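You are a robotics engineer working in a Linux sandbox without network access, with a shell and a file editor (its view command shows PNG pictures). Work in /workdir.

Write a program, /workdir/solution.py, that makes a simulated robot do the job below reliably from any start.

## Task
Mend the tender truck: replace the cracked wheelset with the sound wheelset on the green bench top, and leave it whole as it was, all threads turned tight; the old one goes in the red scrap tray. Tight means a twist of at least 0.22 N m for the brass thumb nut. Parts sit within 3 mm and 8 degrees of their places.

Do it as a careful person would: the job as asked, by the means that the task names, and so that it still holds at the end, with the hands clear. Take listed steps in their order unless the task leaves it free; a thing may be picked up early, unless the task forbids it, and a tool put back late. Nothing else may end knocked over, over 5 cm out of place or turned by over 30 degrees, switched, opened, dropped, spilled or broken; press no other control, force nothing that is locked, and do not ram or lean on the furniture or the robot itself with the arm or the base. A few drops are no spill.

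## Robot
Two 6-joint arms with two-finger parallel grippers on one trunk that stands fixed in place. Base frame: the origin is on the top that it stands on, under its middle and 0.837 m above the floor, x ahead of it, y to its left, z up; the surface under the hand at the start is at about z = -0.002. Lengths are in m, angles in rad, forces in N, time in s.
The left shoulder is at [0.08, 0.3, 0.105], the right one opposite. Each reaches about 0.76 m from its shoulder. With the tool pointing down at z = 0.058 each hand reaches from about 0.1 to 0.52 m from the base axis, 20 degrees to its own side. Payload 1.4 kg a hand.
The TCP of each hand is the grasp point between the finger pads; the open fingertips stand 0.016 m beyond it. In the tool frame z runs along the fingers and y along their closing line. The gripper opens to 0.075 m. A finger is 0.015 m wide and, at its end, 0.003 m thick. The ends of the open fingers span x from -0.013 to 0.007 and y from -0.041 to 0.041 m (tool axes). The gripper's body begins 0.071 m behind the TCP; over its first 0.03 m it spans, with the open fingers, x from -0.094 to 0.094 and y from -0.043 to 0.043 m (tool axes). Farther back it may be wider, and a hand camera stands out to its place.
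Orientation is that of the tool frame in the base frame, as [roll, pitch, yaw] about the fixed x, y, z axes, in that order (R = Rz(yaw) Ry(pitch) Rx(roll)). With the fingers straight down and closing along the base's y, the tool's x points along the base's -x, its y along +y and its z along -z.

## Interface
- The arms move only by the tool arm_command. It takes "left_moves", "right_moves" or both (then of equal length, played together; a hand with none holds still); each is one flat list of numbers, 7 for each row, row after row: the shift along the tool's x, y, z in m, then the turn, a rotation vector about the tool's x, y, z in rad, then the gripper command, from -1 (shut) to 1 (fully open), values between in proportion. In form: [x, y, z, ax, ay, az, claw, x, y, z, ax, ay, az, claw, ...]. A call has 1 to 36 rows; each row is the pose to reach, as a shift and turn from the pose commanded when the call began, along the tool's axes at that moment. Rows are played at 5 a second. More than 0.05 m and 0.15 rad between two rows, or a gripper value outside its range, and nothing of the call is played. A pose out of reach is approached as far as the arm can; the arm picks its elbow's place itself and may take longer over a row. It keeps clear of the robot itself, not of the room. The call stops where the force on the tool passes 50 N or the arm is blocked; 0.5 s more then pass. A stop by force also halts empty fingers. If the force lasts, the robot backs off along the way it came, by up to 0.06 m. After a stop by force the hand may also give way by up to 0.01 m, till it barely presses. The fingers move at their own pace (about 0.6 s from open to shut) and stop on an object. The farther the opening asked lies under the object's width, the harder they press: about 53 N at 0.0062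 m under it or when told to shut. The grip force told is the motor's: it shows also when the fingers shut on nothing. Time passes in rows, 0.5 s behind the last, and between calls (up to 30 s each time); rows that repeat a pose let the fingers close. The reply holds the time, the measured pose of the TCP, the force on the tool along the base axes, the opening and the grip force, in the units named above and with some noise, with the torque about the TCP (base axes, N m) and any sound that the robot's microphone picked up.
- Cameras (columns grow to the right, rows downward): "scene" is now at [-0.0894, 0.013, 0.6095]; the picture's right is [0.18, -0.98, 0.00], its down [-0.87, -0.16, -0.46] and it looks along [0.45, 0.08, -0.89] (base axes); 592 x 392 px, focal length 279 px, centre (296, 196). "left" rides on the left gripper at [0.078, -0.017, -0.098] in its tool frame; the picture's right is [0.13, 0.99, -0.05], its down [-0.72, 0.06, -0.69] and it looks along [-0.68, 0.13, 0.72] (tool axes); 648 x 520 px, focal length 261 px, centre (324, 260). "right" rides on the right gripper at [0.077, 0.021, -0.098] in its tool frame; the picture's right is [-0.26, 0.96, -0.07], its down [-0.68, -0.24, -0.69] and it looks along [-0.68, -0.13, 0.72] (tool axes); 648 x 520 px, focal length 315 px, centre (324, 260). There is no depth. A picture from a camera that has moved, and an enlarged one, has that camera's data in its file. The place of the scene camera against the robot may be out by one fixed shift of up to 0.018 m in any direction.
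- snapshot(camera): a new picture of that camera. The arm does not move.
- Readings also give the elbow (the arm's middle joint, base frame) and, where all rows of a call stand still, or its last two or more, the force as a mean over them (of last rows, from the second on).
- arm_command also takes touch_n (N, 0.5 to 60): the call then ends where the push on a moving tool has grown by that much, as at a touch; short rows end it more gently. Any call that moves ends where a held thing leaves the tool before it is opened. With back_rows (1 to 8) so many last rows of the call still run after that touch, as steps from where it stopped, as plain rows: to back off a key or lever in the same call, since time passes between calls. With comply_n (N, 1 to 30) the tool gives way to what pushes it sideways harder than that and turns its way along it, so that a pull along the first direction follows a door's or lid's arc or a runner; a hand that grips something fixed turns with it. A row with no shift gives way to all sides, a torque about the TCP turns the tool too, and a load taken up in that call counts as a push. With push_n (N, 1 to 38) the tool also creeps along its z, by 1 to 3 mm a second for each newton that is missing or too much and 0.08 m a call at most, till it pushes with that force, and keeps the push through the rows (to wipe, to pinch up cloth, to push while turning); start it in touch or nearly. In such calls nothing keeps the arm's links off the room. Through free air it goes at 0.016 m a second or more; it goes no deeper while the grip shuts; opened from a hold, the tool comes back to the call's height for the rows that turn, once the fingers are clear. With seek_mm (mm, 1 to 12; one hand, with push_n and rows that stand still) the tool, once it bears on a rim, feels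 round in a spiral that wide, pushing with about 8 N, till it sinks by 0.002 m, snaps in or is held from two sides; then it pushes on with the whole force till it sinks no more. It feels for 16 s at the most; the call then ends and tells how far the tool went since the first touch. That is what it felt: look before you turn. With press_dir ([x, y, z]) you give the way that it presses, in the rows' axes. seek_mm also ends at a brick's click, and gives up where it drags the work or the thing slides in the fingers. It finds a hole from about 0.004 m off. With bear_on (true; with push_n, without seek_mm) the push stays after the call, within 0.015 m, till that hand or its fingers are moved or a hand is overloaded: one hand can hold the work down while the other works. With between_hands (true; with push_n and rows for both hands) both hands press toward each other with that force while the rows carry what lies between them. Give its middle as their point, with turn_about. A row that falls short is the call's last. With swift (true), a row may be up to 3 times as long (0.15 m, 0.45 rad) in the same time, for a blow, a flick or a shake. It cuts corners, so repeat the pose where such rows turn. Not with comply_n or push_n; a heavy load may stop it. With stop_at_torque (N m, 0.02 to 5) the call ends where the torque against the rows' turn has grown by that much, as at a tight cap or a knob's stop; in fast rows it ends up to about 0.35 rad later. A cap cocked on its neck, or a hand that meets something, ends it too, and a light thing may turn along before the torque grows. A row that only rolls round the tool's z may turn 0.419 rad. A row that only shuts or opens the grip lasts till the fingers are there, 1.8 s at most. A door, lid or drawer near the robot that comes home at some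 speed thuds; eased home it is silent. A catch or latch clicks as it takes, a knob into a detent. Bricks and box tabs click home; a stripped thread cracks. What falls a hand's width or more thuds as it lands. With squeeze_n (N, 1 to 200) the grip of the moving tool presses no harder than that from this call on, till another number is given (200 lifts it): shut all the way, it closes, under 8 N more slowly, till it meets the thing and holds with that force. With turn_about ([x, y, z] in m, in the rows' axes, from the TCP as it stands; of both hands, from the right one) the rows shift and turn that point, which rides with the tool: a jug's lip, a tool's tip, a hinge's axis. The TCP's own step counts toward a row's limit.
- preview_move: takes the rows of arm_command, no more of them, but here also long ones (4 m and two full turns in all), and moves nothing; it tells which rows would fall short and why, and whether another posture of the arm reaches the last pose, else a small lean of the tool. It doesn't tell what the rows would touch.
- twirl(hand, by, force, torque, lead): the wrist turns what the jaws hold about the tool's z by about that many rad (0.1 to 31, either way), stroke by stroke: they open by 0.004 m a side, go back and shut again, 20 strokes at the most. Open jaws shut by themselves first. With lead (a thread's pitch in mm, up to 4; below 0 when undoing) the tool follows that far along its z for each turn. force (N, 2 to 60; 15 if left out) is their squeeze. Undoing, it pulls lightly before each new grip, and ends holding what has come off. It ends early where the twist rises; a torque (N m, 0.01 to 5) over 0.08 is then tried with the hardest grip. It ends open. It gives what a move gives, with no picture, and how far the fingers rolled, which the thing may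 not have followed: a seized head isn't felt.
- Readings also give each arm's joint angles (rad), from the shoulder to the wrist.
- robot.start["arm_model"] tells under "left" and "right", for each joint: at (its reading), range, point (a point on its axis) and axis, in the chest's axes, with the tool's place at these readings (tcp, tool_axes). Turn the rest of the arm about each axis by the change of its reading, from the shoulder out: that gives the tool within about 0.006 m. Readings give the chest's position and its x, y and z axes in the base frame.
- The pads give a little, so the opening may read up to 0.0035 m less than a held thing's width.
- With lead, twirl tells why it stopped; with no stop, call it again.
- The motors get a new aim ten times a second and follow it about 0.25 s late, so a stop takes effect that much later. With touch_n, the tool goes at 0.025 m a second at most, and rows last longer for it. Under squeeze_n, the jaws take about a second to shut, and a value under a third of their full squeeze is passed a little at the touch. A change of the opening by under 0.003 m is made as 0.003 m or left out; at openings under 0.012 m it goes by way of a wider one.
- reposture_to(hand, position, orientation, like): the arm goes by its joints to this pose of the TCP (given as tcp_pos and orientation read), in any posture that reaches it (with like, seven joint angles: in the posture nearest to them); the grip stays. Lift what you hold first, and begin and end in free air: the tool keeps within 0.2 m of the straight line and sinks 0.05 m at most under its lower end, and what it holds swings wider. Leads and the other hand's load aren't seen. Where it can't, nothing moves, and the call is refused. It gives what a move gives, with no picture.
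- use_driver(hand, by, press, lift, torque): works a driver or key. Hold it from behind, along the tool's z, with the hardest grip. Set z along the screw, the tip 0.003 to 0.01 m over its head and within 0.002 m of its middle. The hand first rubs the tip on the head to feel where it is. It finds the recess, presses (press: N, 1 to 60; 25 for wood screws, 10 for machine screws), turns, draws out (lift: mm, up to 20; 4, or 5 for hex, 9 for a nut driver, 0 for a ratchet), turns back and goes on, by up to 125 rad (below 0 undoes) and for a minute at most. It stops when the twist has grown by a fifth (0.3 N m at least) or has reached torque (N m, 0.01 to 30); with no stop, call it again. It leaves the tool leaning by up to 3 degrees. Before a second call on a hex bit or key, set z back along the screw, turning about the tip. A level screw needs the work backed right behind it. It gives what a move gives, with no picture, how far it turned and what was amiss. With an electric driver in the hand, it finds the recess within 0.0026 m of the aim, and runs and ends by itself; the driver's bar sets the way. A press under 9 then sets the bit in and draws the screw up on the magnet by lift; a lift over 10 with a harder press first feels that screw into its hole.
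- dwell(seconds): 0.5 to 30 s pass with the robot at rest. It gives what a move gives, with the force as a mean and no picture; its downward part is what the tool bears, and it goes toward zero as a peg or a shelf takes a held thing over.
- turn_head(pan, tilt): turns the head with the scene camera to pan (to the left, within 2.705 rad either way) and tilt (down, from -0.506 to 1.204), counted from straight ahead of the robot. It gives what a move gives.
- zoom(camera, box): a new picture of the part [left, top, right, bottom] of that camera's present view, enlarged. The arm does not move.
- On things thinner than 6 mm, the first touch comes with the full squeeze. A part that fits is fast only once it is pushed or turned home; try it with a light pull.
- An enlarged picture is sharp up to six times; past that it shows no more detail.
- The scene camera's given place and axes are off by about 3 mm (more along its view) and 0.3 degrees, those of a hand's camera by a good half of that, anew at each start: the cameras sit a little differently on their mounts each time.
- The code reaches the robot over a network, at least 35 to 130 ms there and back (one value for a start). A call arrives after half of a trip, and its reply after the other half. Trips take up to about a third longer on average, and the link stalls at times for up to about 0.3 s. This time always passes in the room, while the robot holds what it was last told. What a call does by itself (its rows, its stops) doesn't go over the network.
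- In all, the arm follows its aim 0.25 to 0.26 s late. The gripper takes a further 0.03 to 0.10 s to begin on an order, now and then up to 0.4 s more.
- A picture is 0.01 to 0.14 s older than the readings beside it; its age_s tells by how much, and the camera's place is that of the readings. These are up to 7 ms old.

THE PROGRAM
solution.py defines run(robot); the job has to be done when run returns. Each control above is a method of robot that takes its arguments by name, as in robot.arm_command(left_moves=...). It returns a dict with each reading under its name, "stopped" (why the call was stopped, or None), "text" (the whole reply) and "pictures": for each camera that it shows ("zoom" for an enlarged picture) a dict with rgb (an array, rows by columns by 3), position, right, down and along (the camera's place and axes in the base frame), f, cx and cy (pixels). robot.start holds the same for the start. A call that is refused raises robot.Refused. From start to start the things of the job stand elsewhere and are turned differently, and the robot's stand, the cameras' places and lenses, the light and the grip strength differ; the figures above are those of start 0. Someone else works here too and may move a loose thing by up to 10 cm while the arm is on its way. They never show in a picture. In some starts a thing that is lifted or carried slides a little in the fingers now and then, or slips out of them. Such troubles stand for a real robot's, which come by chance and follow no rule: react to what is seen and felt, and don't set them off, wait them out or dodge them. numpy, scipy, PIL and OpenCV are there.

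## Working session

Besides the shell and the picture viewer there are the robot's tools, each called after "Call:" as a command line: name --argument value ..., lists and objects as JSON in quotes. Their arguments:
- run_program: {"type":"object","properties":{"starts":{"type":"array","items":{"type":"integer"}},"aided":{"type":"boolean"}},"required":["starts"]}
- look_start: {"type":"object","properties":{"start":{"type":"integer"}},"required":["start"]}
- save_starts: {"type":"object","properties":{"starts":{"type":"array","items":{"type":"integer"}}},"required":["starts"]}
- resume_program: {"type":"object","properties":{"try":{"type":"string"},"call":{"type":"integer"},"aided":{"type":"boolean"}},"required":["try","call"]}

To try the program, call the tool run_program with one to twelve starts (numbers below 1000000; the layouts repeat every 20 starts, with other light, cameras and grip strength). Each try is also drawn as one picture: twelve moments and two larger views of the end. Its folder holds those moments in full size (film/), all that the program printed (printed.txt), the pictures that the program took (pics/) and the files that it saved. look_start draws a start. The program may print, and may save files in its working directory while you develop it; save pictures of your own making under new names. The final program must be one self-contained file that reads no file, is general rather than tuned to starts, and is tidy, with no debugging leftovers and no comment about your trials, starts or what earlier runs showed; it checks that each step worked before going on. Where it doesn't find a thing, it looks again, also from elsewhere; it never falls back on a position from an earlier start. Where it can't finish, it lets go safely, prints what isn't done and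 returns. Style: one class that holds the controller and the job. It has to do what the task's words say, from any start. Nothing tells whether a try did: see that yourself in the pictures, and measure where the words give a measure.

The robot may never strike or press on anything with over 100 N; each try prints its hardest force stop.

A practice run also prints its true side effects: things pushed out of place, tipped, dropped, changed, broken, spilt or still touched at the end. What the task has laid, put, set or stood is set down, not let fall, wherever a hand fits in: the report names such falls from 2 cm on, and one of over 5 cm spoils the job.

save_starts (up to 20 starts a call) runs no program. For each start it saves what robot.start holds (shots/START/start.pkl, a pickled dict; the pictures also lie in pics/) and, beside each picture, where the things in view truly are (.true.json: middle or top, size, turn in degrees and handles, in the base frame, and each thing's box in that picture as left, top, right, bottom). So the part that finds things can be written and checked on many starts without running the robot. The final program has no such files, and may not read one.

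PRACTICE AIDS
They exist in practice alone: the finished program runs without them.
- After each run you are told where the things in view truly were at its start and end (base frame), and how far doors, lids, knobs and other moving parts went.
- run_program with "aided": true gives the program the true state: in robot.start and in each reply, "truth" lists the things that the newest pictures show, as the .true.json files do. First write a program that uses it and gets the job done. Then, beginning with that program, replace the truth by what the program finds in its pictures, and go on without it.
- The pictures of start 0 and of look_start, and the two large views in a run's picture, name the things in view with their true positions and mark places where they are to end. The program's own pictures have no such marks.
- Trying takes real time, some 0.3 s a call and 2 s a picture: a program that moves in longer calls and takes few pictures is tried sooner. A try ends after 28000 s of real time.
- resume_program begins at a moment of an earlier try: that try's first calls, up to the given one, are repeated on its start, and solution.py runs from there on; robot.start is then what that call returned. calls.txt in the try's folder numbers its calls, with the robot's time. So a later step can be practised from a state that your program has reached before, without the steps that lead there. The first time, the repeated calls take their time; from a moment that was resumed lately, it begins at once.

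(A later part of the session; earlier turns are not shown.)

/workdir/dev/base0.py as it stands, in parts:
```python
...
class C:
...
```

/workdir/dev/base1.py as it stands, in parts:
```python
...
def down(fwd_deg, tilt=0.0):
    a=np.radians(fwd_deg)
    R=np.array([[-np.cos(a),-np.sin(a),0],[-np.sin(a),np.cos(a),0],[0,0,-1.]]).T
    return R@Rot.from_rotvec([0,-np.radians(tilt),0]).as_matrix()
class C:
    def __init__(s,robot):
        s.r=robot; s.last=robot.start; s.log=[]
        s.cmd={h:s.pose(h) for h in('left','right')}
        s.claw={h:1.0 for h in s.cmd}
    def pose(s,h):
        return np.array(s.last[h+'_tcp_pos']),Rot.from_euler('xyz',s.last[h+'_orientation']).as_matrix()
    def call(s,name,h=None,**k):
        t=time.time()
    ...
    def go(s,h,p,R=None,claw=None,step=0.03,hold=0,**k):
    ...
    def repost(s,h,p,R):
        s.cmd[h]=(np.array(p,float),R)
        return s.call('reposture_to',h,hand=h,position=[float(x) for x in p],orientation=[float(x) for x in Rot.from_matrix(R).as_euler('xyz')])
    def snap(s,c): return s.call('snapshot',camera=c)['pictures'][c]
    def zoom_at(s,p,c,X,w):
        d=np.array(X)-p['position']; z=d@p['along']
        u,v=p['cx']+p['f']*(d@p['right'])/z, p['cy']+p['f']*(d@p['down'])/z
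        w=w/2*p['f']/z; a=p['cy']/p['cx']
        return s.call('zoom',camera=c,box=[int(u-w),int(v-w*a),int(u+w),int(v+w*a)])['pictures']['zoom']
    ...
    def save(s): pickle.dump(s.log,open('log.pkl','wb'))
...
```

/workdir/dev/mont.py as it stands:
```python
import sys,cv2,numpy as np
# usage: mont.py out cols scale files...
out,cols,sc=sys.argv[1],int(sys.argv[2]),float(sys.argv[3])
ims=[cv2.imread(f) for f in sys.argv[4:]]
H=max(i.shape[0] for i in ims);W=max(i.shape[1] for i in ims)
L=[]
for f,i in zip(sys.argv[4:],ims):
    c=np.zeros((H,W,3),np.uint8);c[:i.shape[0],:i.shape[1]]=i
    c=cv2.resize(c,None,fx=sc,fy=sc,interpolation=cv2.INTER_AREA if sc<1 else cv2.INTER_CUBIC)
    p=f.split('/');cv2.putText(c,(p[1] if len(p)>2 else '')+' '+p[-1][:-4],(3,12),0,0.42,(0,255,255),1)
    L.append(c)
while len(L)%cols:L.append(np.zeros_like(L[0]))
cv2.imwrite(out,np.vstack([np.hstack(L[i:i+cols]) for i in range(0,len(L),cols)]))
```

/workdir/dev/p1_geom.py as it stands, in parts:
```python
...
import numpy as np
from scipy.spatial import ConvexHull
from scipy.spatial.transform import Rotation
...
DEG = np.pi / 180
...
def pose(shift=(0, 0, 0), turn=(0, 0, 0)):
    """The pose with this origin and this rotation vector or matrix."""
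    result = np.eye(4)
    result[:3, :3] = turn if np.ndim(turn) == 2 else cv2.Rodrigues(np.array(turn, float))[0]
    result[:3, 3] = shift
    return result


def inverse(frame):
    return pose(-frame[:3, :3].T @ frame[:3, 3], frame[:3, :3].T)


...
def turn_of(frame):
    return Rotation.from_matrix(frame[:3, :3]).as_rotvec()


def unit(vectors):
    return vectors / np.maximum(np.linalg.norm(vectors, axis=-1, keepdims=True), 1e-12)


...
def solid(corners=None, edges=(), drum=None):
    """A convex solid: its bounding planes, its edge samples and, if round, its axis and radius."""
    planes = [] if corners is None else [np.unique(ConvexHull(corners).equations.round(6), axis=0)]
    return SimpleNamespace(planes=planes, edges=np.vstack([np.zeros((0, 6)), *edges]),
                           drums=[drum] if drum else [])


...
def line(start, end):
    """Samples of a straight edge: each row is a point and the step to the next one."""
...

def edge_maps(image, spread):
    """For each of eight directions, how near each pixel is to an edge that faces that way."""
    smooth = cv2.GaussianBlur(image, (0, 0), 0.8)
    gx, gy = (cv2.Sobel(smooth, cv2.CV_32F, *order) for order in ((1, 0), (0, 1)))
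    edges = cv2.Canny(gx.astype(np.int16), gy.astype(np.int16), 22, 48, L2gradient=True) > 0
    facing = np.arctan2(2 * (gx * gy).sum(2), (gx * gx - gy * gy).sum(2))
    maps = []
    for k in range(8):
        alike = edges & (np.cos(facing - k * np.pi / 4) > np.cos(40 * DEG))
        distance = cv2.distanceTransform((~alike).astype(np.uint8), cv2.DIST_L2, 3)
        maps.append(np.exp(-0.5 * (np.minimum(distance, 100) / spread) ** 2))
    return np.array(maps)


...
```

View /workdir/dev/a.png

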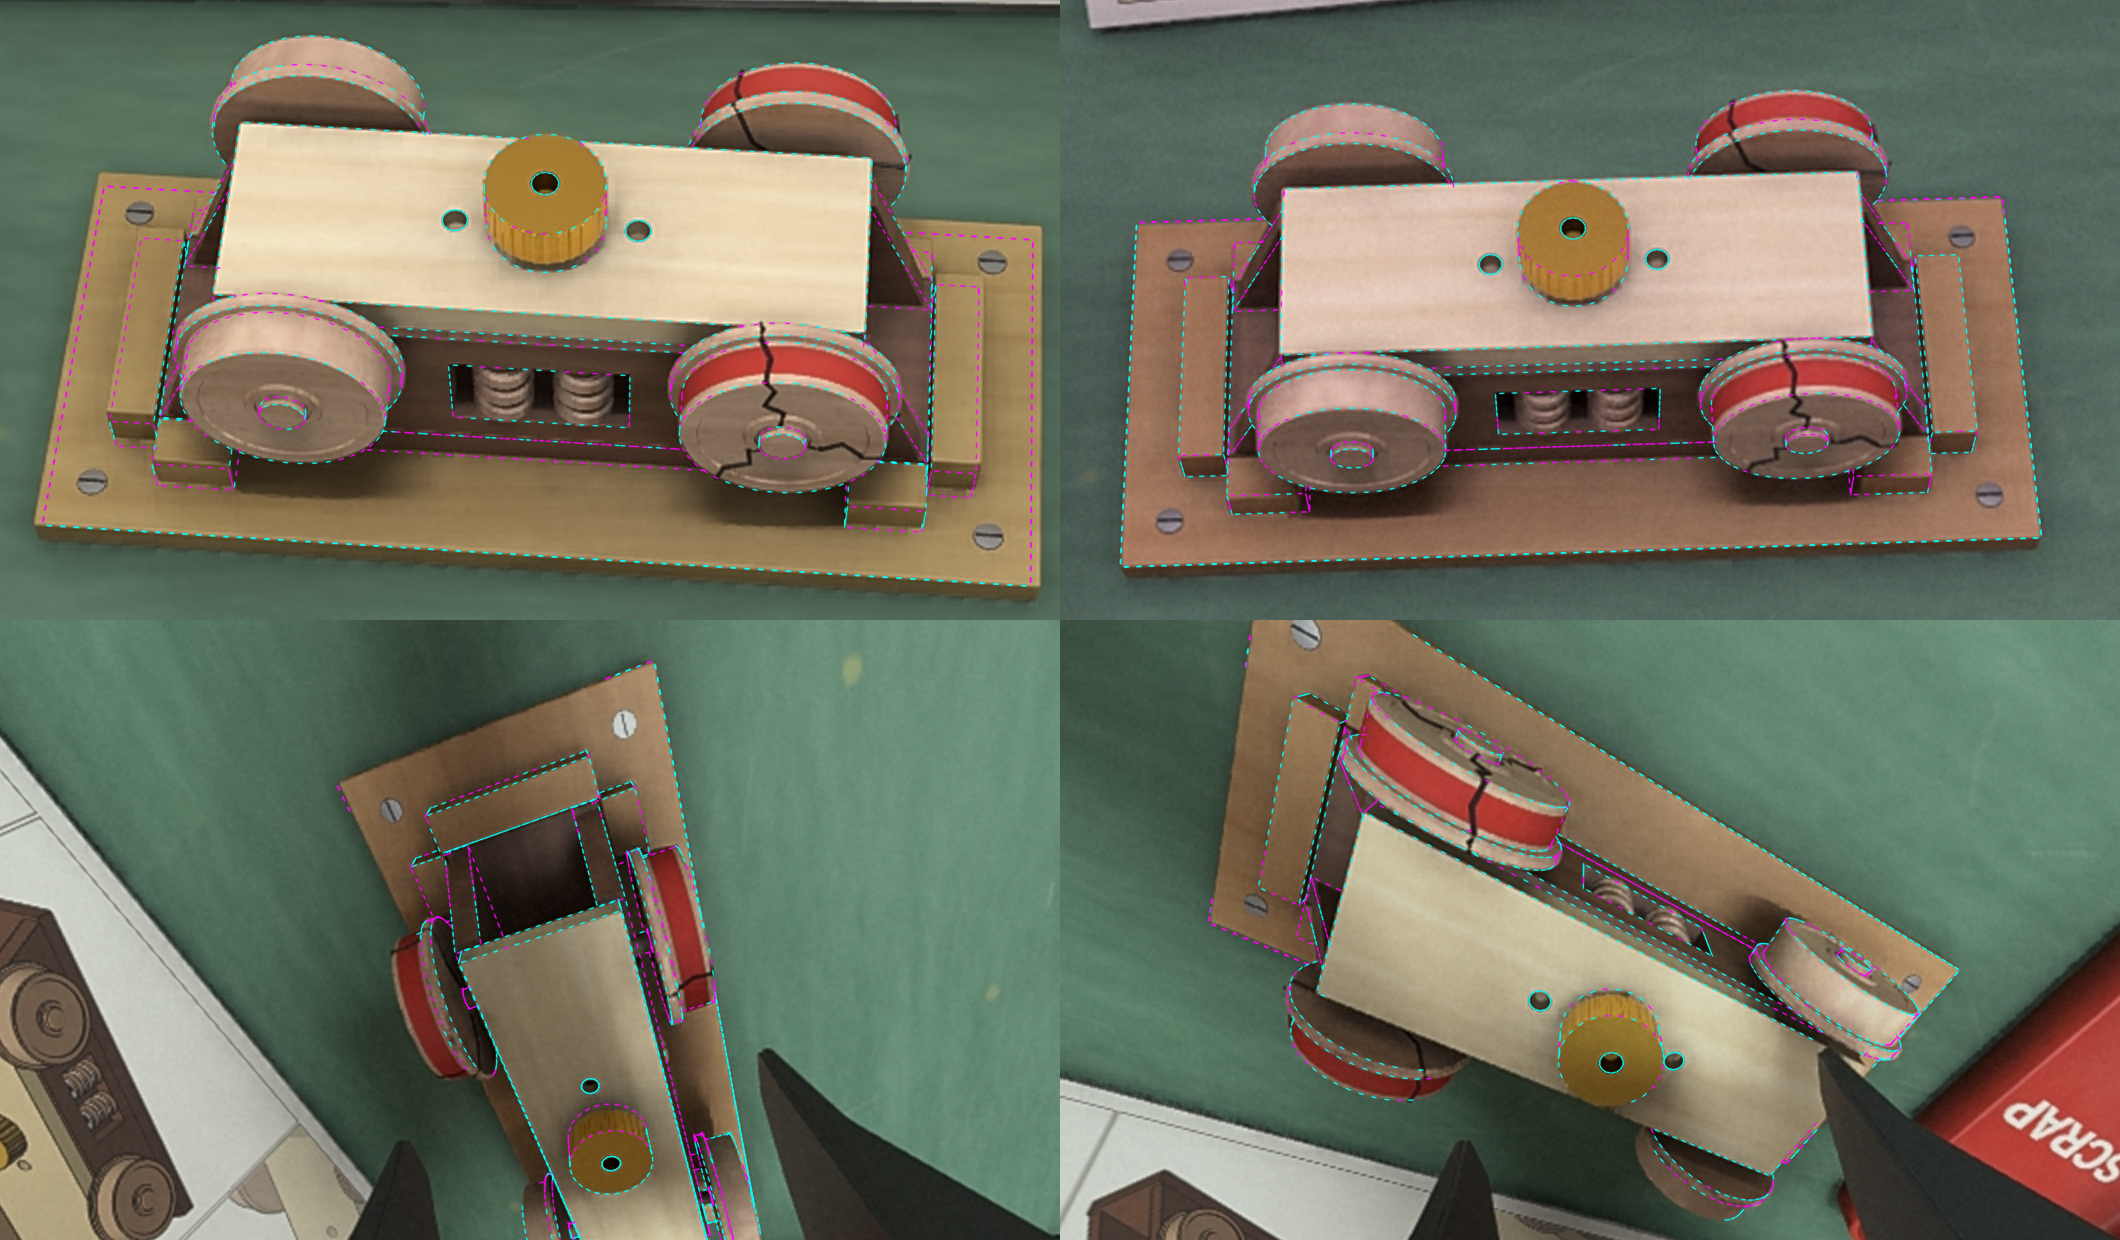

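```bash
cd /workdir/dev; python3 - <<'E'
import re
s=open('cal.py').read()
s=s.replace("    g=SimpleNamespace(**G);S={};pm=(-1,1)\n","    g=SimpleNamespace(**G);S={};pm=(-1,1);s=1\n")
s=s.replace("        return off[r,b],sc[r,b]*o.w\n","        return off[r,b],sc[r,b]*o.w*(unrivalled(o.uv,o.n,o.ln,off[r,b]) if sig<2 else 1)\n").replace("own=own[i],N","own=own[i],ln=ln[i],N")
open('cal.py','w').write(s)
s=open('p1_geom.py').read()
s=s.replace("import ConvexHull","import ConvexHull, cKDTree")
s=s.replace('def edge_maps(','''def unrivalled(pixels, normals, lengths, offsets):
    """Which of the found steps lie nearer to their own sample than to a parallel edge."""
    found = pixels + offsets[:, None] * normals
    rivals = cKDTree(pixels).query(found, k=list(range(1, min(6, len(pixels)) + 1)))[1]
    apart = found[:, None] - pixels[rivals]
    across = np.abs((apart * normals[rivals]).sum(2))
    beside = np.linalg.norm(apart, axis=2) < 0.6 * lengths[rivals] + across
    parallel = np.abs((normals[:, None] * normals[rivals]).sum(2)) > 0.9
    return ~(beside & parallel & (across < np.abs(offsets)[:, None] - 0.3)).any(1)


def edge_maps(''')
open('p1_geom.py','w').write(s)
E
cat > cal3.py <<'E'
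from cal import *
G,Ws=pickle.load(open('cal2.pkl','rb'))
G.update(jh=8,jl=26.6,jw=26.6,fr=25,fy0=29,kh=9,b0=2.6,b1=14,e0=0.6,e1=12,ew=2,nh=14,dz=-48,bh=10,eh=10)
for w in Ws:
    w.T['truck']=pose();w.sig['truck'][:2]=.0002
    w.add('plates',pose(),None,[.001]*6,'plates',False)
    S=shapes(G,1)
    for P in w.pics: w.refine(S,P,P['cam'],[5,5,5,2,2,2] if P['cam']!='scene' else [3,3,3,.05,.05,.05])
    for p in w.extra[1:3]: w.pics.append(dict(cam='scene',pic=p,names=['plates']))
w=Ws[0];C=w.world('scene')
for p,uvs in((w.extra[1],[(547,116),(526,281),(92,280)]),(w.extra[2],[(73,118),(96,284),(533,283)])):
    for u,v in uvs:
        d=C[:3,:3]@[(u-p['cx'])/p['f'],(v-p['cy'])/p['f'],1];print((C[:3,3]-d*C[2,3]/d[2]).round(4))
free='kw kh dx dr nr nh nhr fr fy0 fy1 tr ty hubr huby sw si st sb sz dz dl jl jw jh e0 e1 ew eh b0 b1 bx0 bx1 bh wx wz0 wz1'.split()
for w in Ws: w.pp=w.pics[-2:];del w.pics[-2:]
bundle(Ws,G,shapes,[],[2,1.5])
bundle(Ws,G,shapes,free,[1.9,1.9,1.5,1.5,1,1,1,1,1])
for w in Ws:
    print(w.s0,w.scale,[ (n,(w.T[n][:3,3]*1e3).round(2).tolist()) for n in('truck','keeper','nut','w1','w2')],np.round([P['q'] for P in w.pics],2).tolist())
    for P in w.pics[1:]:
        h=P['hand'];r=P['read'];Tr=pose(r[h+'_tcp_pos'],Rotation.from_euler('xyz',r[h+'_orientation']).as_matrix())
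        Tt=w.T[P['cam']]@inverse(camT(P['pic']))@Tr
        E=inverse(Tr)@Tt
        if w is not Ws[2]: print(h[0],np.round(np.delete(r[h+'_joint angles'],2),2),'base dp',((Tt[:3,3]-Tr[:3,3])*1e3).round(1),'dr',(Tr[:3,:3]@turn_of(E)/DEG).round(1),'tool',(turn_of(E)/DEG).round(1))
pickle.dump((G,Ws),open('cal3.pkl','wb'))
E
time OMP_NUM_THREADS=1 python3 cal3.py
```

```text
[0.1017 0.1891 0.    ]
[0.016  0.1886 0.    ]
[0.0162 0.4076 0.    ]
[ 0.1019 -0.1893  0.    ]
[ 0.0161 -0.1891  0.    ]
[ 0.0168 -0.4078  0.    ]
q 0.617 
q 0.595 kw=23.07 kh=8.71 dx=20.03 dr=2.71 nr=12.98 nh=14.05 nhr=2.87 fr=24.74 fy0=28.84 fy1=31.86 tr=22.12 ty=41.92 hubr=4.65 huby=43.67 sw=25.04 si=17.18 st=70.10 sb=86.77 sz=-39.51 dz=-48.35 dl=88.09 jl=26.73 jw=26.85 jh=7.03 e0=0.71 e1=11.74 ew=2.71 eh=11.72 b0=2.74 b1=13.70 bx0=-17.79 bx1=-0.23 bh=9.79 wx=19.92 wz0=-31.55 wz1=-10.31
1.0696202531645569 1.069066974395909 [('truck', [-0.0, 0.42, 0.01]), ('keeper', [-0.02, -0.06, 0.0]), ('nut', [-0.02, 0.08, 9.54]), ('w1', [53.88, -0.22, -5.17]), ('w2', [-54.0, -0.21, -5.4])] [0.65, 0.66, 0.68, 0.7, 0.62, 0.32, 0.36, 0.39, 0.68, 0.59, 0.55, 0.6, 0.6, 0.6, 0.37, 0.35, 0.36, 0.56, 0.56]
r [ 0.77  0.3   1.4   1.44  1.57 -0.8 ] base dp [-1.2  5.3 -2.9] dr [ 0.7 -1.2  0.2] tool [ 1.2 -0.7 -0.2]
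r [ 0.89  0.51  1.14  1.49  1.57 -0.68] base dp [-1.6  5.5 -3.9] dr [ 0.9 -1.1  0.2] tool [ 1.1 -0.9 -0.2]
r [ 0.96  0.61  0.93  1.5   1.58 -0.61] base dp [-2.   5.4 -3.6] dr [ 0.8 -0.8  0.2] tool [ 0.8 -0.8 -0.2]
r [ 0.96  0.67  0.93  1.5   1.58 -0.61] base dp [-1.7  5.4 -4.5] dr [ 1.1 -0.9  0.4] tool [ 0.8 -1.1 -0.4]
r [0.9  0.69 0.92 1.47 1.57 0.1 ] base dp [ 2.7  5.1 -6.5] dr [0.6 1.8 0.4] tool [-1.7  0.8 -0.3]
r [0.82 0.64 1.   1.47 1.57 0.82] base dp [ 2.1  3.3 -4.4] dr [1.1 1.4 0.5] tool [-1.1  1.4 -0.5]
r [0.8  0.53 1.18 1.44 1.57 1.57] base dp [ 0.1  3.3 -4.9] dr [0.8 0.4 0.4] tool [-0.3  0.9 -0.4]
r [0.91 0.52 1.16 1.46 1.57 0.92] base dp [-0.6  4.  -4.1] dr [ 0.7 -0.9  0.2] tool [-0.7 -0.9 -0.2]
r [0.93 0.26 1.5  1.39 1.57 0.15] base dp [-1.2  5.  -4.2] dr [ 0.8 -1.   0.3] tool [ 0.2 -1.3 -0.3]
l [ 0.68  0.19  1.54  1.41  1.57 -0.88] base dp [3.5 2.8 3. ] dr [ 2.6 -0.6 -1.6] tool [-0.6  2.6  1.6]
l [ 0.83  0.39  1.32  1.43  1.57 -0.74] base dp [4.5 2.8 1.7] dr [ 2.3 -1.  -1.7] tool [-0.9  2.3  1.7]
l [ 0.91  0.49  1.12  1.45  1.57 -0.66] base dp [4.1 3.  0.9] dr [ 2.7 -1.1 -1.6] tool [-0.9  2.6  1.8]
l [ 0.91  0.55  1.13  1.45  1.57 -0.66] base dp [4.3 3.  1.6] dr [ 2.6 -1.2 -1.7] tool [-1.1  2.6  1.7]
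l [0.84 0.61 1.05 1.48 1.57 0.04] base dp [ 6.9  1.  -1.5] dr [ 3.1  1.5 -2.1] tool [-1.2  3.3  2.1]
l [0.76 0.55 1.14 1.45 1.57 0.76] base dp [ 4.7  1.6 -1. ] dr [ 2.6  0.2 -2.5] tool [-2.6  0.2  2.5]
l [0.73 0.42 1.35 1.38 1.57 1.5 ] base dp [ 2.2  1.5 -3. ] dr [ 2.3  0.3 -1.8] tool [-1.8 -1.4  1.8]
l [0.85 0.4  1.35 1.39 1.57 0.86] base dp [ 3.2  3.  -0.7] dr [ 2.7 -1.  -1.7] tool [-2.7 -1.   1.7]
l [0.86 0.14 1.64 1.37 1.57 0.08] base dp [4.5 3.6 1.3] dr [ 2.5 -1.  -1.7] tool [-2.4  1.1  1.7]
0.9651898734177217 0.9649923725790092 [('truck', [0.0, 0.39, 0.01]), ('keeper', [0.01, -0.06, 0.0]), ('nut', [0.01, -0.02, 9.74]), ('w1', [53.91, -0.15, -5.45]), ('w2', [-53.98, -0.16, -5.52])] [0.69, 0.62, 0.63, 0.62, 0.62, 0.64, 0.36, 0.7, 0.68, 0.59, 0.69, 0.7, 0.58, 0.63, 0.67, 0.4, 0.68, 0.66, 0.72]
r [ 0.87  0.11  1.68  1.36  1.57 -0.69] base dp [ 0.5  5.2 -0.5] dr [-0.1 -1.7 -1. ] tool [1.7 0.1 1. ]
r [ 1.    0.33  1.45  1.37  1.57 -0.57] base dp [ 0.5  5.5 -2. ] dr [ 0.2 -1.7 -1. ] tool [ 1.7 -0.2  1. ]
r [ 1.06  0.51  1.14  1.49  1.57 -0.51] base dp [ 0.3  5.9 -2.5] dr [ 0.3 -1.7 -1. ] tool [ 1.7 -0.3  0.9]
r [ 1.06  0.51  1.24  1.39  1.57 -0.51] base dp [-0.1  5.2 -2.8] dr [ 0.2 -1.7 -0.9] tool [ 1.7 -0.2  0.9]
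r [0.99 0.53 1.21 1.4  1.57 0.19] base dp [-0.3  4.8 -3. ] dr [ 0.2 -1.6 -0.6] tool [ 1.1 -1.3  0.6]
r [0.92 0.46 1.32 1.36 1.57 0.91] base dp [ 3.4  3.3 -3.4] dr [ 0.1  0.4 -0.6] tool [-0.1  0.4  0.6]
r [0.89 0.33 1.51 1.31 1.57 1.67] base dp [-1.   2.8 -2.2] dr [ 0.2 -1.8 -0.6] tool [-1.4 -1.1  0.7]
r [1.02 0.33 1.48 1.33 1.57 1.03] base dp [ 1.1  3.1 -2.8] dr [ 0.3 -1.7 -1. ] tool [-0.3 -1.7  1. ]
r [1.06 0.09 1.73 1.32 1.57 0.28] base dp [ 0.9  4.6 -2.7] dr [ 0.4 -1.8 -1. ] tool [ 1.  -1.5  1. ]
l [ 0.84  0.08  1.71  1.36  1.57 -0.72] base dp [-0.1  3.7 -1. ] dr [0.5 0.6 2.5] tool [ 0.6  0.5 -2.5]
l [ 0.98  0.28  1.5   1.36  1.57 -0.59] base dp [-0.3  3.7 -1.8] dr [0.5 0.5 2.2] tool [ 0.5  0.5 -2.2]
l [ 1.05  0.46  1.22  1.46  1.57 -0.52] base dp [ 0.4  4.1 -2.1] dr [0.5 0.4 2.4] tool [ 0.4  0.5 -2.4]
l [ 1.05  0.46  1.32  1.36  1.57 -0.52] base dp [-0.1  4.5 -2.1] dr [0.7 0.5 2.3] tool [ 0.5  0.7 -2.3]
l [0.97 0.48 1.29 1.37 1.57 0.18] base dp [-0.7  2.7 -2.2] dr [0.7 0.7 2.1] tool [-0.   1.  -2.1]
l [0.89 0.41 1.4  1.34 1.57 0.89] base dp [ 4.   3.5 -2.7] dr [0.6 3.  2. ] tool [-0.5  3.  -2. ]
l [0.86 0.28 1.57 1.29 1.57 1.65] base dp [ 1.   3.6 -2.7] dr [0.7 0.7 2.1] tool [-1.   0.1 -2.1]
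l [1.   0.29 1.54 1.31 1.57 1.  ] base dp [ 2.   4.  -1.9] dr [0.8 0.7 2.4] tool [-0.8  0.7 -2.4]
l [1.03 0.05 1.78 1.31 1.57 0.26] base dp [ 1.5  3.6 -1.1] dr [0.6 0.5 2.4] tool [-0.1  0.8 -2.4]
0.990506329113924 0.9900572241515124 [('truck', [0.04, 0.42, 0.01]), ('keeper', [-0.03, -0.02, -0.0]), ('nut', [-0.04, 0.03, 9.72]), ('w1', [53.89, -0.2, -5.41]), ('w2', [-54.0, -0.15, -5.5])] [0.68, 0.57, 0.56, 0.51, 0.53, 0.66, 0.65, 0.67, 0.6, 0.58, 0.67, 0.66, 0.64, 0.64, 0.66, 0.69, 0.68, 0.63, 0.62]
real	0m57.149s
user	0m56.766s
sys	0m0.277s
```

```bash
cd /workdir
sed -i "s/^class C:/OUT=open('out.txt','w',buffering=1)\ndef print(*a): OUT.write(' '.join(map(str,a))+'\\\\n')\nclass C:/" dev/base1.py
cat dev/base1.py > solution.py; cat >> solution.py <<'E'
def run(robot):
    c=C(robot)
    c.log.append(('start',{},robot.start,{}))
    c.call('turn_head',pan=0.0,tilt=1.1)
    sc=c.snap('scene')
    h='right';p=np.array([0.2,-0.07,0.12])
    c.repost(h,[0.28,-0.3,0.15],down(0))
    c.go(h,p,down(90));pic=c.snap(h)
    for y in(-1,1):
        q,R=c.pose(h);c.zoom_at(pic,h,q+R@[0,y*0.039,0.005],0.06)
    c.repost('left',[0.25,0.25,0.13],down(-45))
    c.go('left',[0.19,0.06,0.04],down(-90,25))
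    for f in(90,0,-45):
        c.go(h,p,down(f));c.zoom_at(sc,'scene',p+[0,0,0.08],0.4);pic=c.snap('left');c.zoom_at(pic,'left',p+[0,0,0.015],0.13)
    c.save()
E
```

```text
(no output)
```

Call:
run_program --starts '[2]' --aided true

```text
start 2: the program ran to its end; ended at 13 s after 21 calls; force stops 0; side effects: none; picture: runs/006_start2/film.png
truly, at the start (base frame, m): sound wheelset middle [0.332, 0.019, 0.051], turned -89.0 degrees; sound wheelset middle [0.362, -0.201, 0.028], turned -69.0 degrees; maple keeper plate middle [0.334, -0.037, 0.061], turned -89.0 degrees; brass thumb nut middle [0.334, -0.037, 0.073], turned -89.0 degrees; cracked wheelset middle [0.335, -0.093, 0.051], turned -89.0 degrees; red scrap tray top [0.327, 0.206, 0.003], turned -94.0 degrees; notched wheelset holder middle [0.362, -0.201, 0.016], turned -69.0 degrees; red scrap tray middle [0.327, 0.206, 0.012], turned -94.0 degrees; round smokebox front middle [0.459, -0.445, 0.025], turned -113.0 degrees; walnut tender truck middle [0.334, -0.037, 0.041], turned -89.0 degrees; brass bell middle [0.252, -0.549, 0.028], turned -125.0 degrees; tender truck leaflet middle [0.571, -0.025, 0.153], turned -78.0 degrees; tall oak dome middle [0.222, -0.593, 0.032], turned -125.0 degrees; long dowel-hole holder middle [0.208, -0.612, 0.008], turned -125.0 degrees; red headlamp middle [0.191, -0.636, 0.027], turned -35.0 degrees; locomotive boiler leaflet middle [0.614, -0.681, 0.153], turned -85.0 degrees
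truly, at the end (base frame, m): sound wheelset middle [0.332, 0.019, 0.051], turned -89.0 degrees; sound wheelset middle [0.362, -0.201, 0.028], turned -69.0 degrees; maple keeper plate middle [0.334, -0.037, 0.061], turned -89.0 degrees; brass thumb nut middle [0.334, -0.037, 0.073], turned -89.0 degrees; cracked wheelset middle [0.335, -0.093, 0.051], turned -89.0 degrees; red scrap tray top [0.327, 0.206, 0.003], turned -94.0 degrees; red scrap tray middle [0.327, 0.206, 0.012], turned -94.0 degrees; walnut tender truck middle [0.334, -0.037, 0.041], turned -89.0 degrees; notched wheelset holder middle [0.362, -0.201, 0.016], turned -69.0 degrees; tender truck leaflet middle [0.571, -0.025, 0.153], turned -78.0 degrees
```

```bash
cd /workdir; python3 dev/mont.py dev/a.png 4 0.8 runs/006_start2/pics/*_zoom.png
```

```text
(no output)
```

View /workdir/dev/a.png

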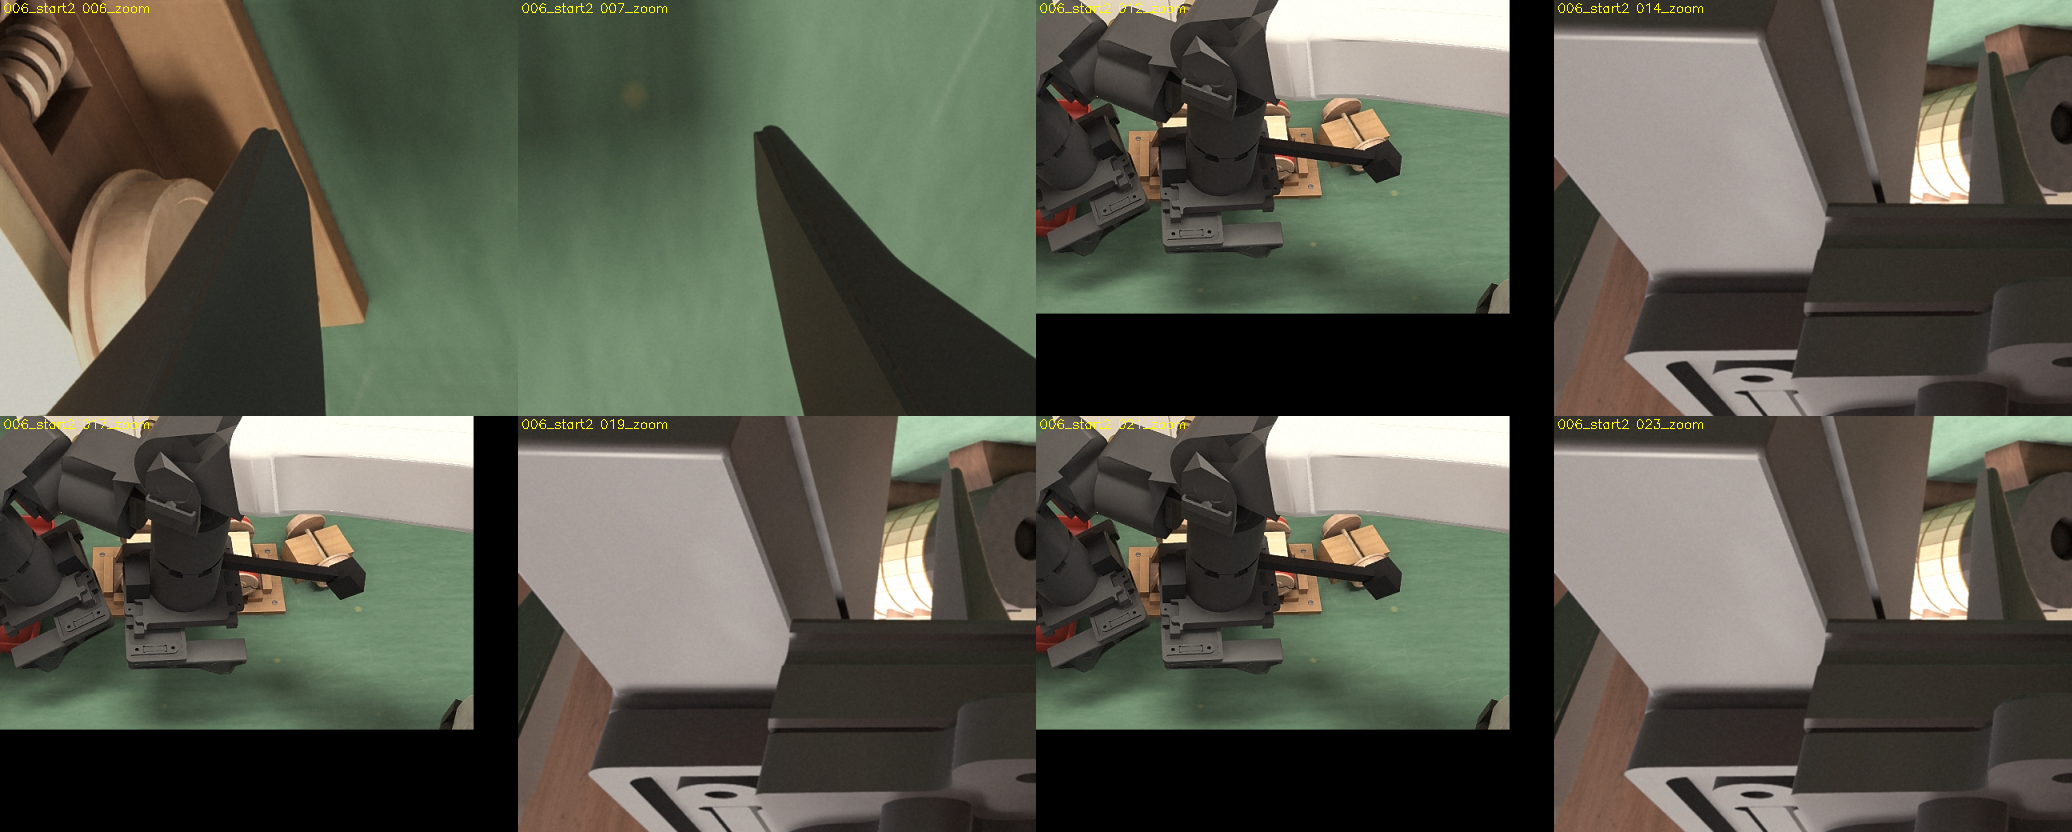

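```bash
cd /workdir/dev; grep arm_command ../runs/006_start2/out.txt | cut -c1-400 | tail -3; cat > fin0.py <<'E'
from cal import *
L=pickle.load(open('../runs/006_start2/log.pkl','rb'))
r=L[4][2];h='right';Tr=pose(r[h+'_tcp_pos'],Rotation.from_euler('xyz',r[h+'_orientation']).as_matrix())
def bp(p,T,u,v,ax,val):
    C=inverse(T)@camT(p);d=C[:3,:3]@[(u-p['cx'])/p['f'],(v-p['cy'])/p['f'],1];return ((C[:3,3]+d*(val-C[ax,3])/d[ax])*1e3).round(1)
p=L[6][2]['pictures']['zoom']
for u,v in[(277,129),(308,195),(326,415),(268,135),(155,415)]:print(bp(p,Tr,u/.8,v/.8,1,-.0375))
for u,v in[(252,131),(145,308),(48,415)]:print(bp(p,Tr,u/.8,v/.8,0,.0065))
p=L[7][2]['pictures']['zoom']
for u,v in[(753,131),(758,208),(804,415)]:print(bp(p,Tr,(u-518)/.8,v/.8,1,.0375))
for u,v in[(782,131),(901,260),(1035,358)]:print(bp(p,Tr,(u-518)/.8,v/.8,0,.0065))
L=pickle.load(open('../runs/004_start0/log.pkl','rb'))
r=L[12][2];Tr=pose(r[h+'_tcp_pos'],Rotation.from_euler('xyz',r[h+'_orientation']).as_matrix());p=L[13][2]['pictures']['right']
for u,v in[(989,266),(968,244),(918,282),(905,331),(945,327)]:print(bp(p,Tr,(u-518)/.8,v/.8,0,.0065))
print(bp(p,Tr,(888-518)/.8,331/.8,1,.0375),bp(p,Tr,(721-518)/.8,325/.8,1,-.0375))
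M=[]
for s in range(20):
    d=pickle.load(open(f'../shots/{s}/start.pkl','rb'))
    for h in HANDS:
        C=inverse(pose(d[h+'_tcp_pos'],Rotation.from_euler('xyz',d[h+'_orientation']).as_matrix()))@camT(d['pictures'][h]);M.append(np.r_[C[:3,3]*1e3,C[:3,2]])
M=np.array(M);print(M.min(0).round(2),M.max(0).round(2))
E
python3 fin0.py; python3 mont.py a.png 3 1 ../runs/004_start0/pics/018_zoom.png ../runs/004_start0/pics/060_zoom.png ../runs/003_start0/pics/006_zoom.png
```

```text
11 arm_command t 10.4 rt 0.4 p [198.  -74.5 120.6] e [-2.  -4.5  0.6] [-0.9  0.6 -0.3] F [-0.8, 0.1, 0.6] [-0.11, 0.08, -0.05] gap 0.075 0.1 None [] []
15 arm_command t 11.7 rt 0.5 p [197.8 -74.6 120.6] e [-2.2 -4.6  0.6] [-0.3  1.3 89.2] F [0.1, -0.8, -0.1] [-0.11, 0.02, -0.02] gap 0.075 0.2 None [] ['right hand out of reach, approached as far as the arm can: row 1 (row 1: the arm would meet the other arm; short by 0.0 m and 0.105 rad)']
19 arm_command t 13.0 rt 0.4 p [197.8 -74.6 120.6] e [-2.2 -4.6  0.6] [  0.2   1.5 134.2] F [-0.4, -0.1, 0.6] [-0.1, 0.04, 0.01] gap 0.075 0.1 None [] ['right hand out of reach, approached as far as the arm can: row 1 (row 1: the arm would meet the other arm; short by 0.0 m and 0.105 rad)']
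[  4.8 -37.5  14.1]
[ -5.8 -37.5  14.1]
[-23.4 -37.5  -6.2]
[  6.  -37.5  11.3]
[  7.5 -37.5 -30.6]
[  6.5 -39.5  12. ]
[  6.5 -44.  -15.6]
[  6.5 -49.6 -28. ]
[ 7.3 37.5 11.1]
[-3.4 37.5 10.2]
[-18.4  37.5 -10.2]
[ 6.5 40.8 11.2]
[  6.5  45.7 -14.1]
[  6.5  51.6 -28.9]
[  6.5  62.3 -63.8]
[  6.5  61.6 -56.2]
[  6.5  44.1 -64.3]
[  6.5  35.8 -75.6]
[  6.5  44.7 -76.2]
[-29.9  37.5 -63.5] [-43.3 -37.5 -43. ]
[  72.79  -21.14 -100.67   -0.72   -0.2     0.69] [ 87.01  21.98 -94.49  -0.57   0.19   0.81]
```

View /workdir/dev/a.png

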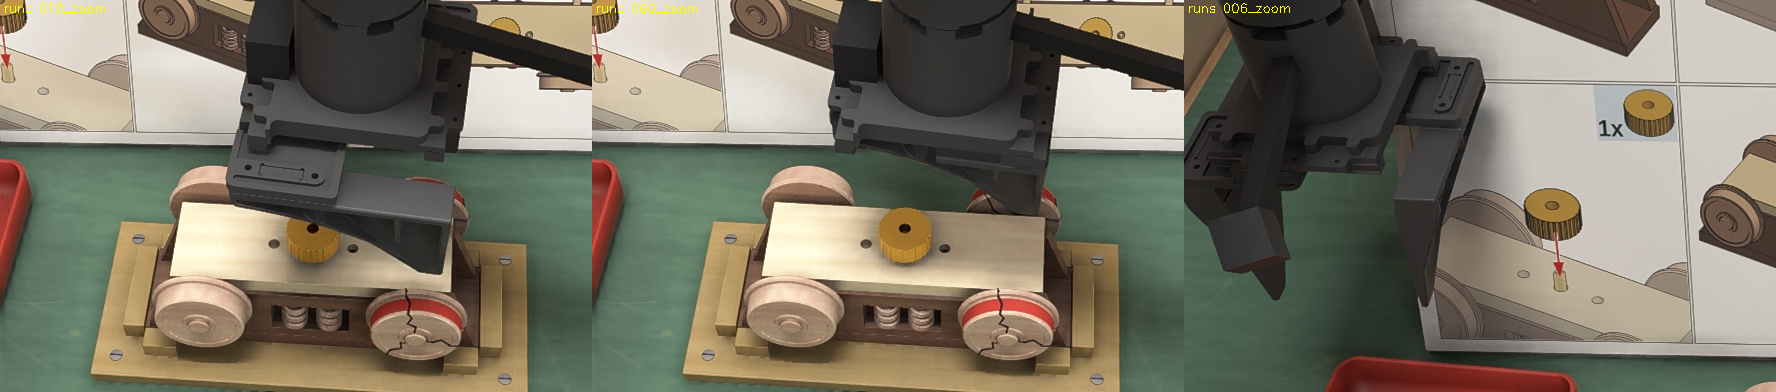

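```bash
cd /workdir/dev; cat > fin1.py <<'E'
from cal import *
G=dict(x0=5,z0=13,x1=-4.6,z1=12.5,x2=-30,t0=3.2,t1=7.3,t2=8.6,t3=21.5)
def fshapes(G,s):
    g=SimpleNamespace(**G);y=37.55
    return {'f':solid(edges=[line(np.multiply(a,(1,k,1)),np.multiply(b,(1,k,1))) for k in(-1,1) for a,b in[
      ((5,y,g.z0),(-4,y,g.z1)),((g.x1,y,12),(g.x2,y,-20)),((6.5,y+g.t0,10),(6.5,y+g.t1,-14)),((6.5,y+g.t2,-18),(6.5,y+g.t3,-50))]])}
Ws=[]
for s in range(20):
    d=pickle.load(open(f'../shots/{s}/start.pkl','rb'))
    for h in HANDS:
        C=inverse(pose(d[h+'_tcp_pos'],Rotation.from_euler('xyz',d[h+'_orientation']).as_matrix()))@camT(d['pictures'][h])
        w=W();w.s0=1;w.add('c',C,None,[1.7,1.7,2.5,.17,.17,.17]);w.add('f',pose(),None,[.001]*6,'f',False)
        P=dict(cam='c',pic=d['pictures'][h],names=['f']);w.pics=[P];S=fshapes(G,1)
        w.search(S,P,'c',[2,2,3,.01,.01,.1],2.5,2000);w.refine(S,P,'c',[1,1,1,.03,.03,.1],(2,2,1));Ws.append(w)
bundle(Ws,G,fshapes,list(G),[3,3,2,2,2,2,1,1,1,1,1])
E=np.array([np.r_[(inverse(w.T0['c'])@w.T['c'])[:3,3]*1e3,turn_of(inverse(w.T0['c'])@w.T['c'])/DEG,w.pics[0]['q']] for w in Ws])
print(E.mean(0).round(2),E.std(0).round(2),E.min(0).round(2),E.max(0).round(2))
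E
cat > cal4.py <<'E'
from cal import *
G,Ws=pickle.load(open('cal3.pkl','rb'))
G.update(fr=25,fy0=29,kh=9,fy1=32,hubr=5,huby=44,sb=88)
for w in Ws:
    w.T['truck']=pose();S=shapes(G,1)
    for h in HANDS:
        Ps=[P for P in w.pics[1:] if P['hand']==h];E=[]
        for P in Ps:
            r=P['read'];P['Tr']=Tr=pose(r[h+'_tcp_pos'],Rotation.from_euler('xyz',r[h+'_orientation']).as_matrix())
            Tt=w.T[P['cam']]@inverse(camT(P['pic']))@Tr;E.append(np.r_[Tt[:3,3]-Tr[:3,3],turn_of(Tt@inverse(Tr))])
        e=np.median(E,0)
        for P in Ps:
            Tr=P['Tr'];Tt=pose(turn=e[3:])@Tr;Tt[:3,3]=Tr[:3,3]+e[:3];w.T[P['cam']]=Tt@inverse(Tr)@camT(P['pic'])
            w.search(S,P,P['cam'],[1.5,1.5,1.5,.1,.1,.2],1.5);w.refine(S,P,P['cam'],[1,1,1,.3,.3,.3],(1.5,1,1))
free='kw kh dx dr nr nh nhr fr fy0 fy1 tr ty hubr huby sw si st sb sz dz dl jl jw jh e0 e1 ew eh b0 b1 bx0 bx1 bh wx wz0 wz1'.split()
bundle(Ws,G,shapes,free,[1,1,1,.8,.8,.7,.7,.7])
for w in Ws:
    print(w.s0,w.scale,[ (n,(w.T[n][:3,3]*1e3).round(2).tolist()) for n in('truck','keeper','nut','w1','w2')],np.round([P['q'] for P in w.pics],2).tolist())
    for h in HANDS:
        A=[];b=[];c=[]
        for P in w.pics[1:]:
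            if P['hand']!=h:continue
            Tr=P['Tr'];Tt=w.T[P['cam']]@inverse(camT(P['pic']))@Tr
            A.append(np.c_[np.eye(3),Tr[:3,:3]]);b.append((Tt[:3,3]-Tr[:3,3])*1e3);c.append(turn_of(Tt@inverse(Tr))/DEG)
        A=np.vstack(A)
        for y in(np.hstack(b),np.hstack(c)):
            x=np.linalg.solve(A.T@A+.01*np.eye(6),A.T@y);print(h,x.round(1),'res',(y-A@x).reshape(-1,3).std(0).round(2),abs(y-A@x).max().round(2))
pickle.dump((G,Ws),open('cal4.pkl','wb'))
# radial distortion check
R=[]
for w in Ws:
    S=shapes(G,1)
    for P in w.pics[1:]:
        o=w.outline(S,P);r,wt=w.match(P,o,1);c=o.uv-[324,260];R.append(np.c_[np.linalg.norm(c,axis=1),(unit(c)*o.n).sum(1),r,wt])
R=np.vstack(R)
print([round(float((lambda q:(q[:,1]*q[:,2]*q[:,3]).sum()/(q[:,1]**2*q[:,3]).sum())(R[(R[:,0]//50==k)])),2) for k in range(7)],np.sqrt((R[:,2]**2*R[:,3]).sum()/R[:,3].sum()))
E
export OMP_NUM_THREADS=1; python3 fin1.py & python3 cal4.py; wait
```

```text
q 0.859 x0=5.00 z0=15.50 x1=-9.32 z1=15.48 x2=-32.85 t0=3.09 t1=7.46 t2=9.47 t3=22.83
[-0.81  0.18  0.39  0.01 -0.01  0.02  0.86] [1.08 1.15 2.06 0.04 0.04 0.09 0.05] [-4.3  -3.25 -3.96 -0.08 -0.1  -0.17  0.69] [1.09 2.15 4.92 0.09 0.07 0.18 0.92]
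q 0.587 kw=23.04 kh=8.80 dx=20.01 dr=2.73 nr=12.98 nh=13.97 nhr=2.89 fr=24.66 fy0=28.80 fy1=31.88 tr=22.00 ty=41.98 hubr=4.84 huby=43.83 sw=25.01 si=17.09 st=69.93 sb=87.87 sz=-39.59 dz=-48.23 dl=88.07 jl=26.71 jw=26.80 jh=6.90 e0=0.67 e1=11.69 ew=2.70 eh=11.78 b0=2.65 b1=13.67 bx0=-17.84 bx1=-0.27 bh=9.77 wx=19.99 wz0=-31.93 wz1=-10.10
1.0696202531645569 1.0690547672227388 [('truck', [-0.02, 0.47, 0.01]), ('keeper', [-0.03, 0.01, 0.01]), ('nut', [-0.05, 0.09, 9.83]), ('w1', [53.93, -0.06, -5.33]), ('w2', [-53.96, -0.15, -5.37])] [0.59, 0.59, 0.61, 0.67, 0.61, 0.59, 0.6, 0.64, 0.63, 0.53, 0.48, 0.54, 0.53, 0.54, 0.55, 0.59, 0.5, 0.49, 0.49]
left [ 3.3  1.3 -0.8  1.2  1.1 -1.5] res [0.81 0.63 1.31] 2.26
left [ 2.5 -0.7 -0.5 -0.1 -0.   1.3] res [0.09 0.18 0.19] 0.4
right [-2.2  4.8 -3.7 -0.8 -0.6  0.1] res [0.53 0.25 0.39] 0.92
right [ 0.7 -0.9  0.7  0.1 -0.1  0.3] res [0.07 0.08 0.14] 0.21
0.9651898734177217 0.9649909614738877 [('truck', [0.01, 0.41, 0.02]), ('keeper', [0.01, 0.02, 0.01]), ('nut', [0.0, 0.06, 9.91]), ('w1', [53.94, -0.08, -5.34]), ('w2', [-54.0, -0.06, -5.41])] [0.64, 0.55, 0.59, 0.58, 0.58, 0.6, 0.63, 0.66, 0.61, 0.54, 0.64, 0.66, 0.56, 0.58, 0.63, 0.66, 0.62, 0.6, 0.68]
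left [ 0.8  4.  -0.7 -0.1 -0.7  1.2] res [0.72 0.39 0.49] 1.12
left [ 0.6  0.8  1.2 -0.2 -0.1 -1.1] res [0.09 0.08 0.15] 0.23
right [-0.7  4.4 -0.8 -1.1 -1.1  1.5] res [0.52 0.26 0.73] 1.8
right [ 0.1 -1.6 -0.3 -0.1 -0.1  0.5] res [0.11 0.04 0.17] 0.25
0.990506329113924 0.9900623501020442 [('truck', [0.02, 0.43, 0.01]), ('keeper', [-0.02, 0.0, 0.0]), ('nut', [-0.04, 0.06, 9.86]), ('w1', [53.94, -0.16, -5.29]), ('w2', [-53.99, -0.08, -5.38])] [0.63, 0.51, 0.51, 0.46, 0.49, 0.61, 0.61, 0.6, 0.54, 0.52, 0.61, 0.62, 0.6, 0.59, 0.61, 0.64, 0.64, 0.56, 0.55]
left [-2.  -6.5 -2.9  1.6  0.7  1. ] res [0.58 0.37 0.67] 1.44
left [-0.1 -2.  -0.6 -0.1 -0.   0.5] res [0.07 0.08 0.18] 0.3
right [-7.4 11.8  0.2  2.6 -0.2 -0.7] res [0.9  0.45 1.47] 3.46
right [ 3.3 -1.4 -0.1 -0.3 -0.4  0.5] res [0.1  0.2  0.14] 0.42
[0.02, 0.01, -0.01, -0.01, -0.01, -0.0, 0.13] 0.29759016527957993
```

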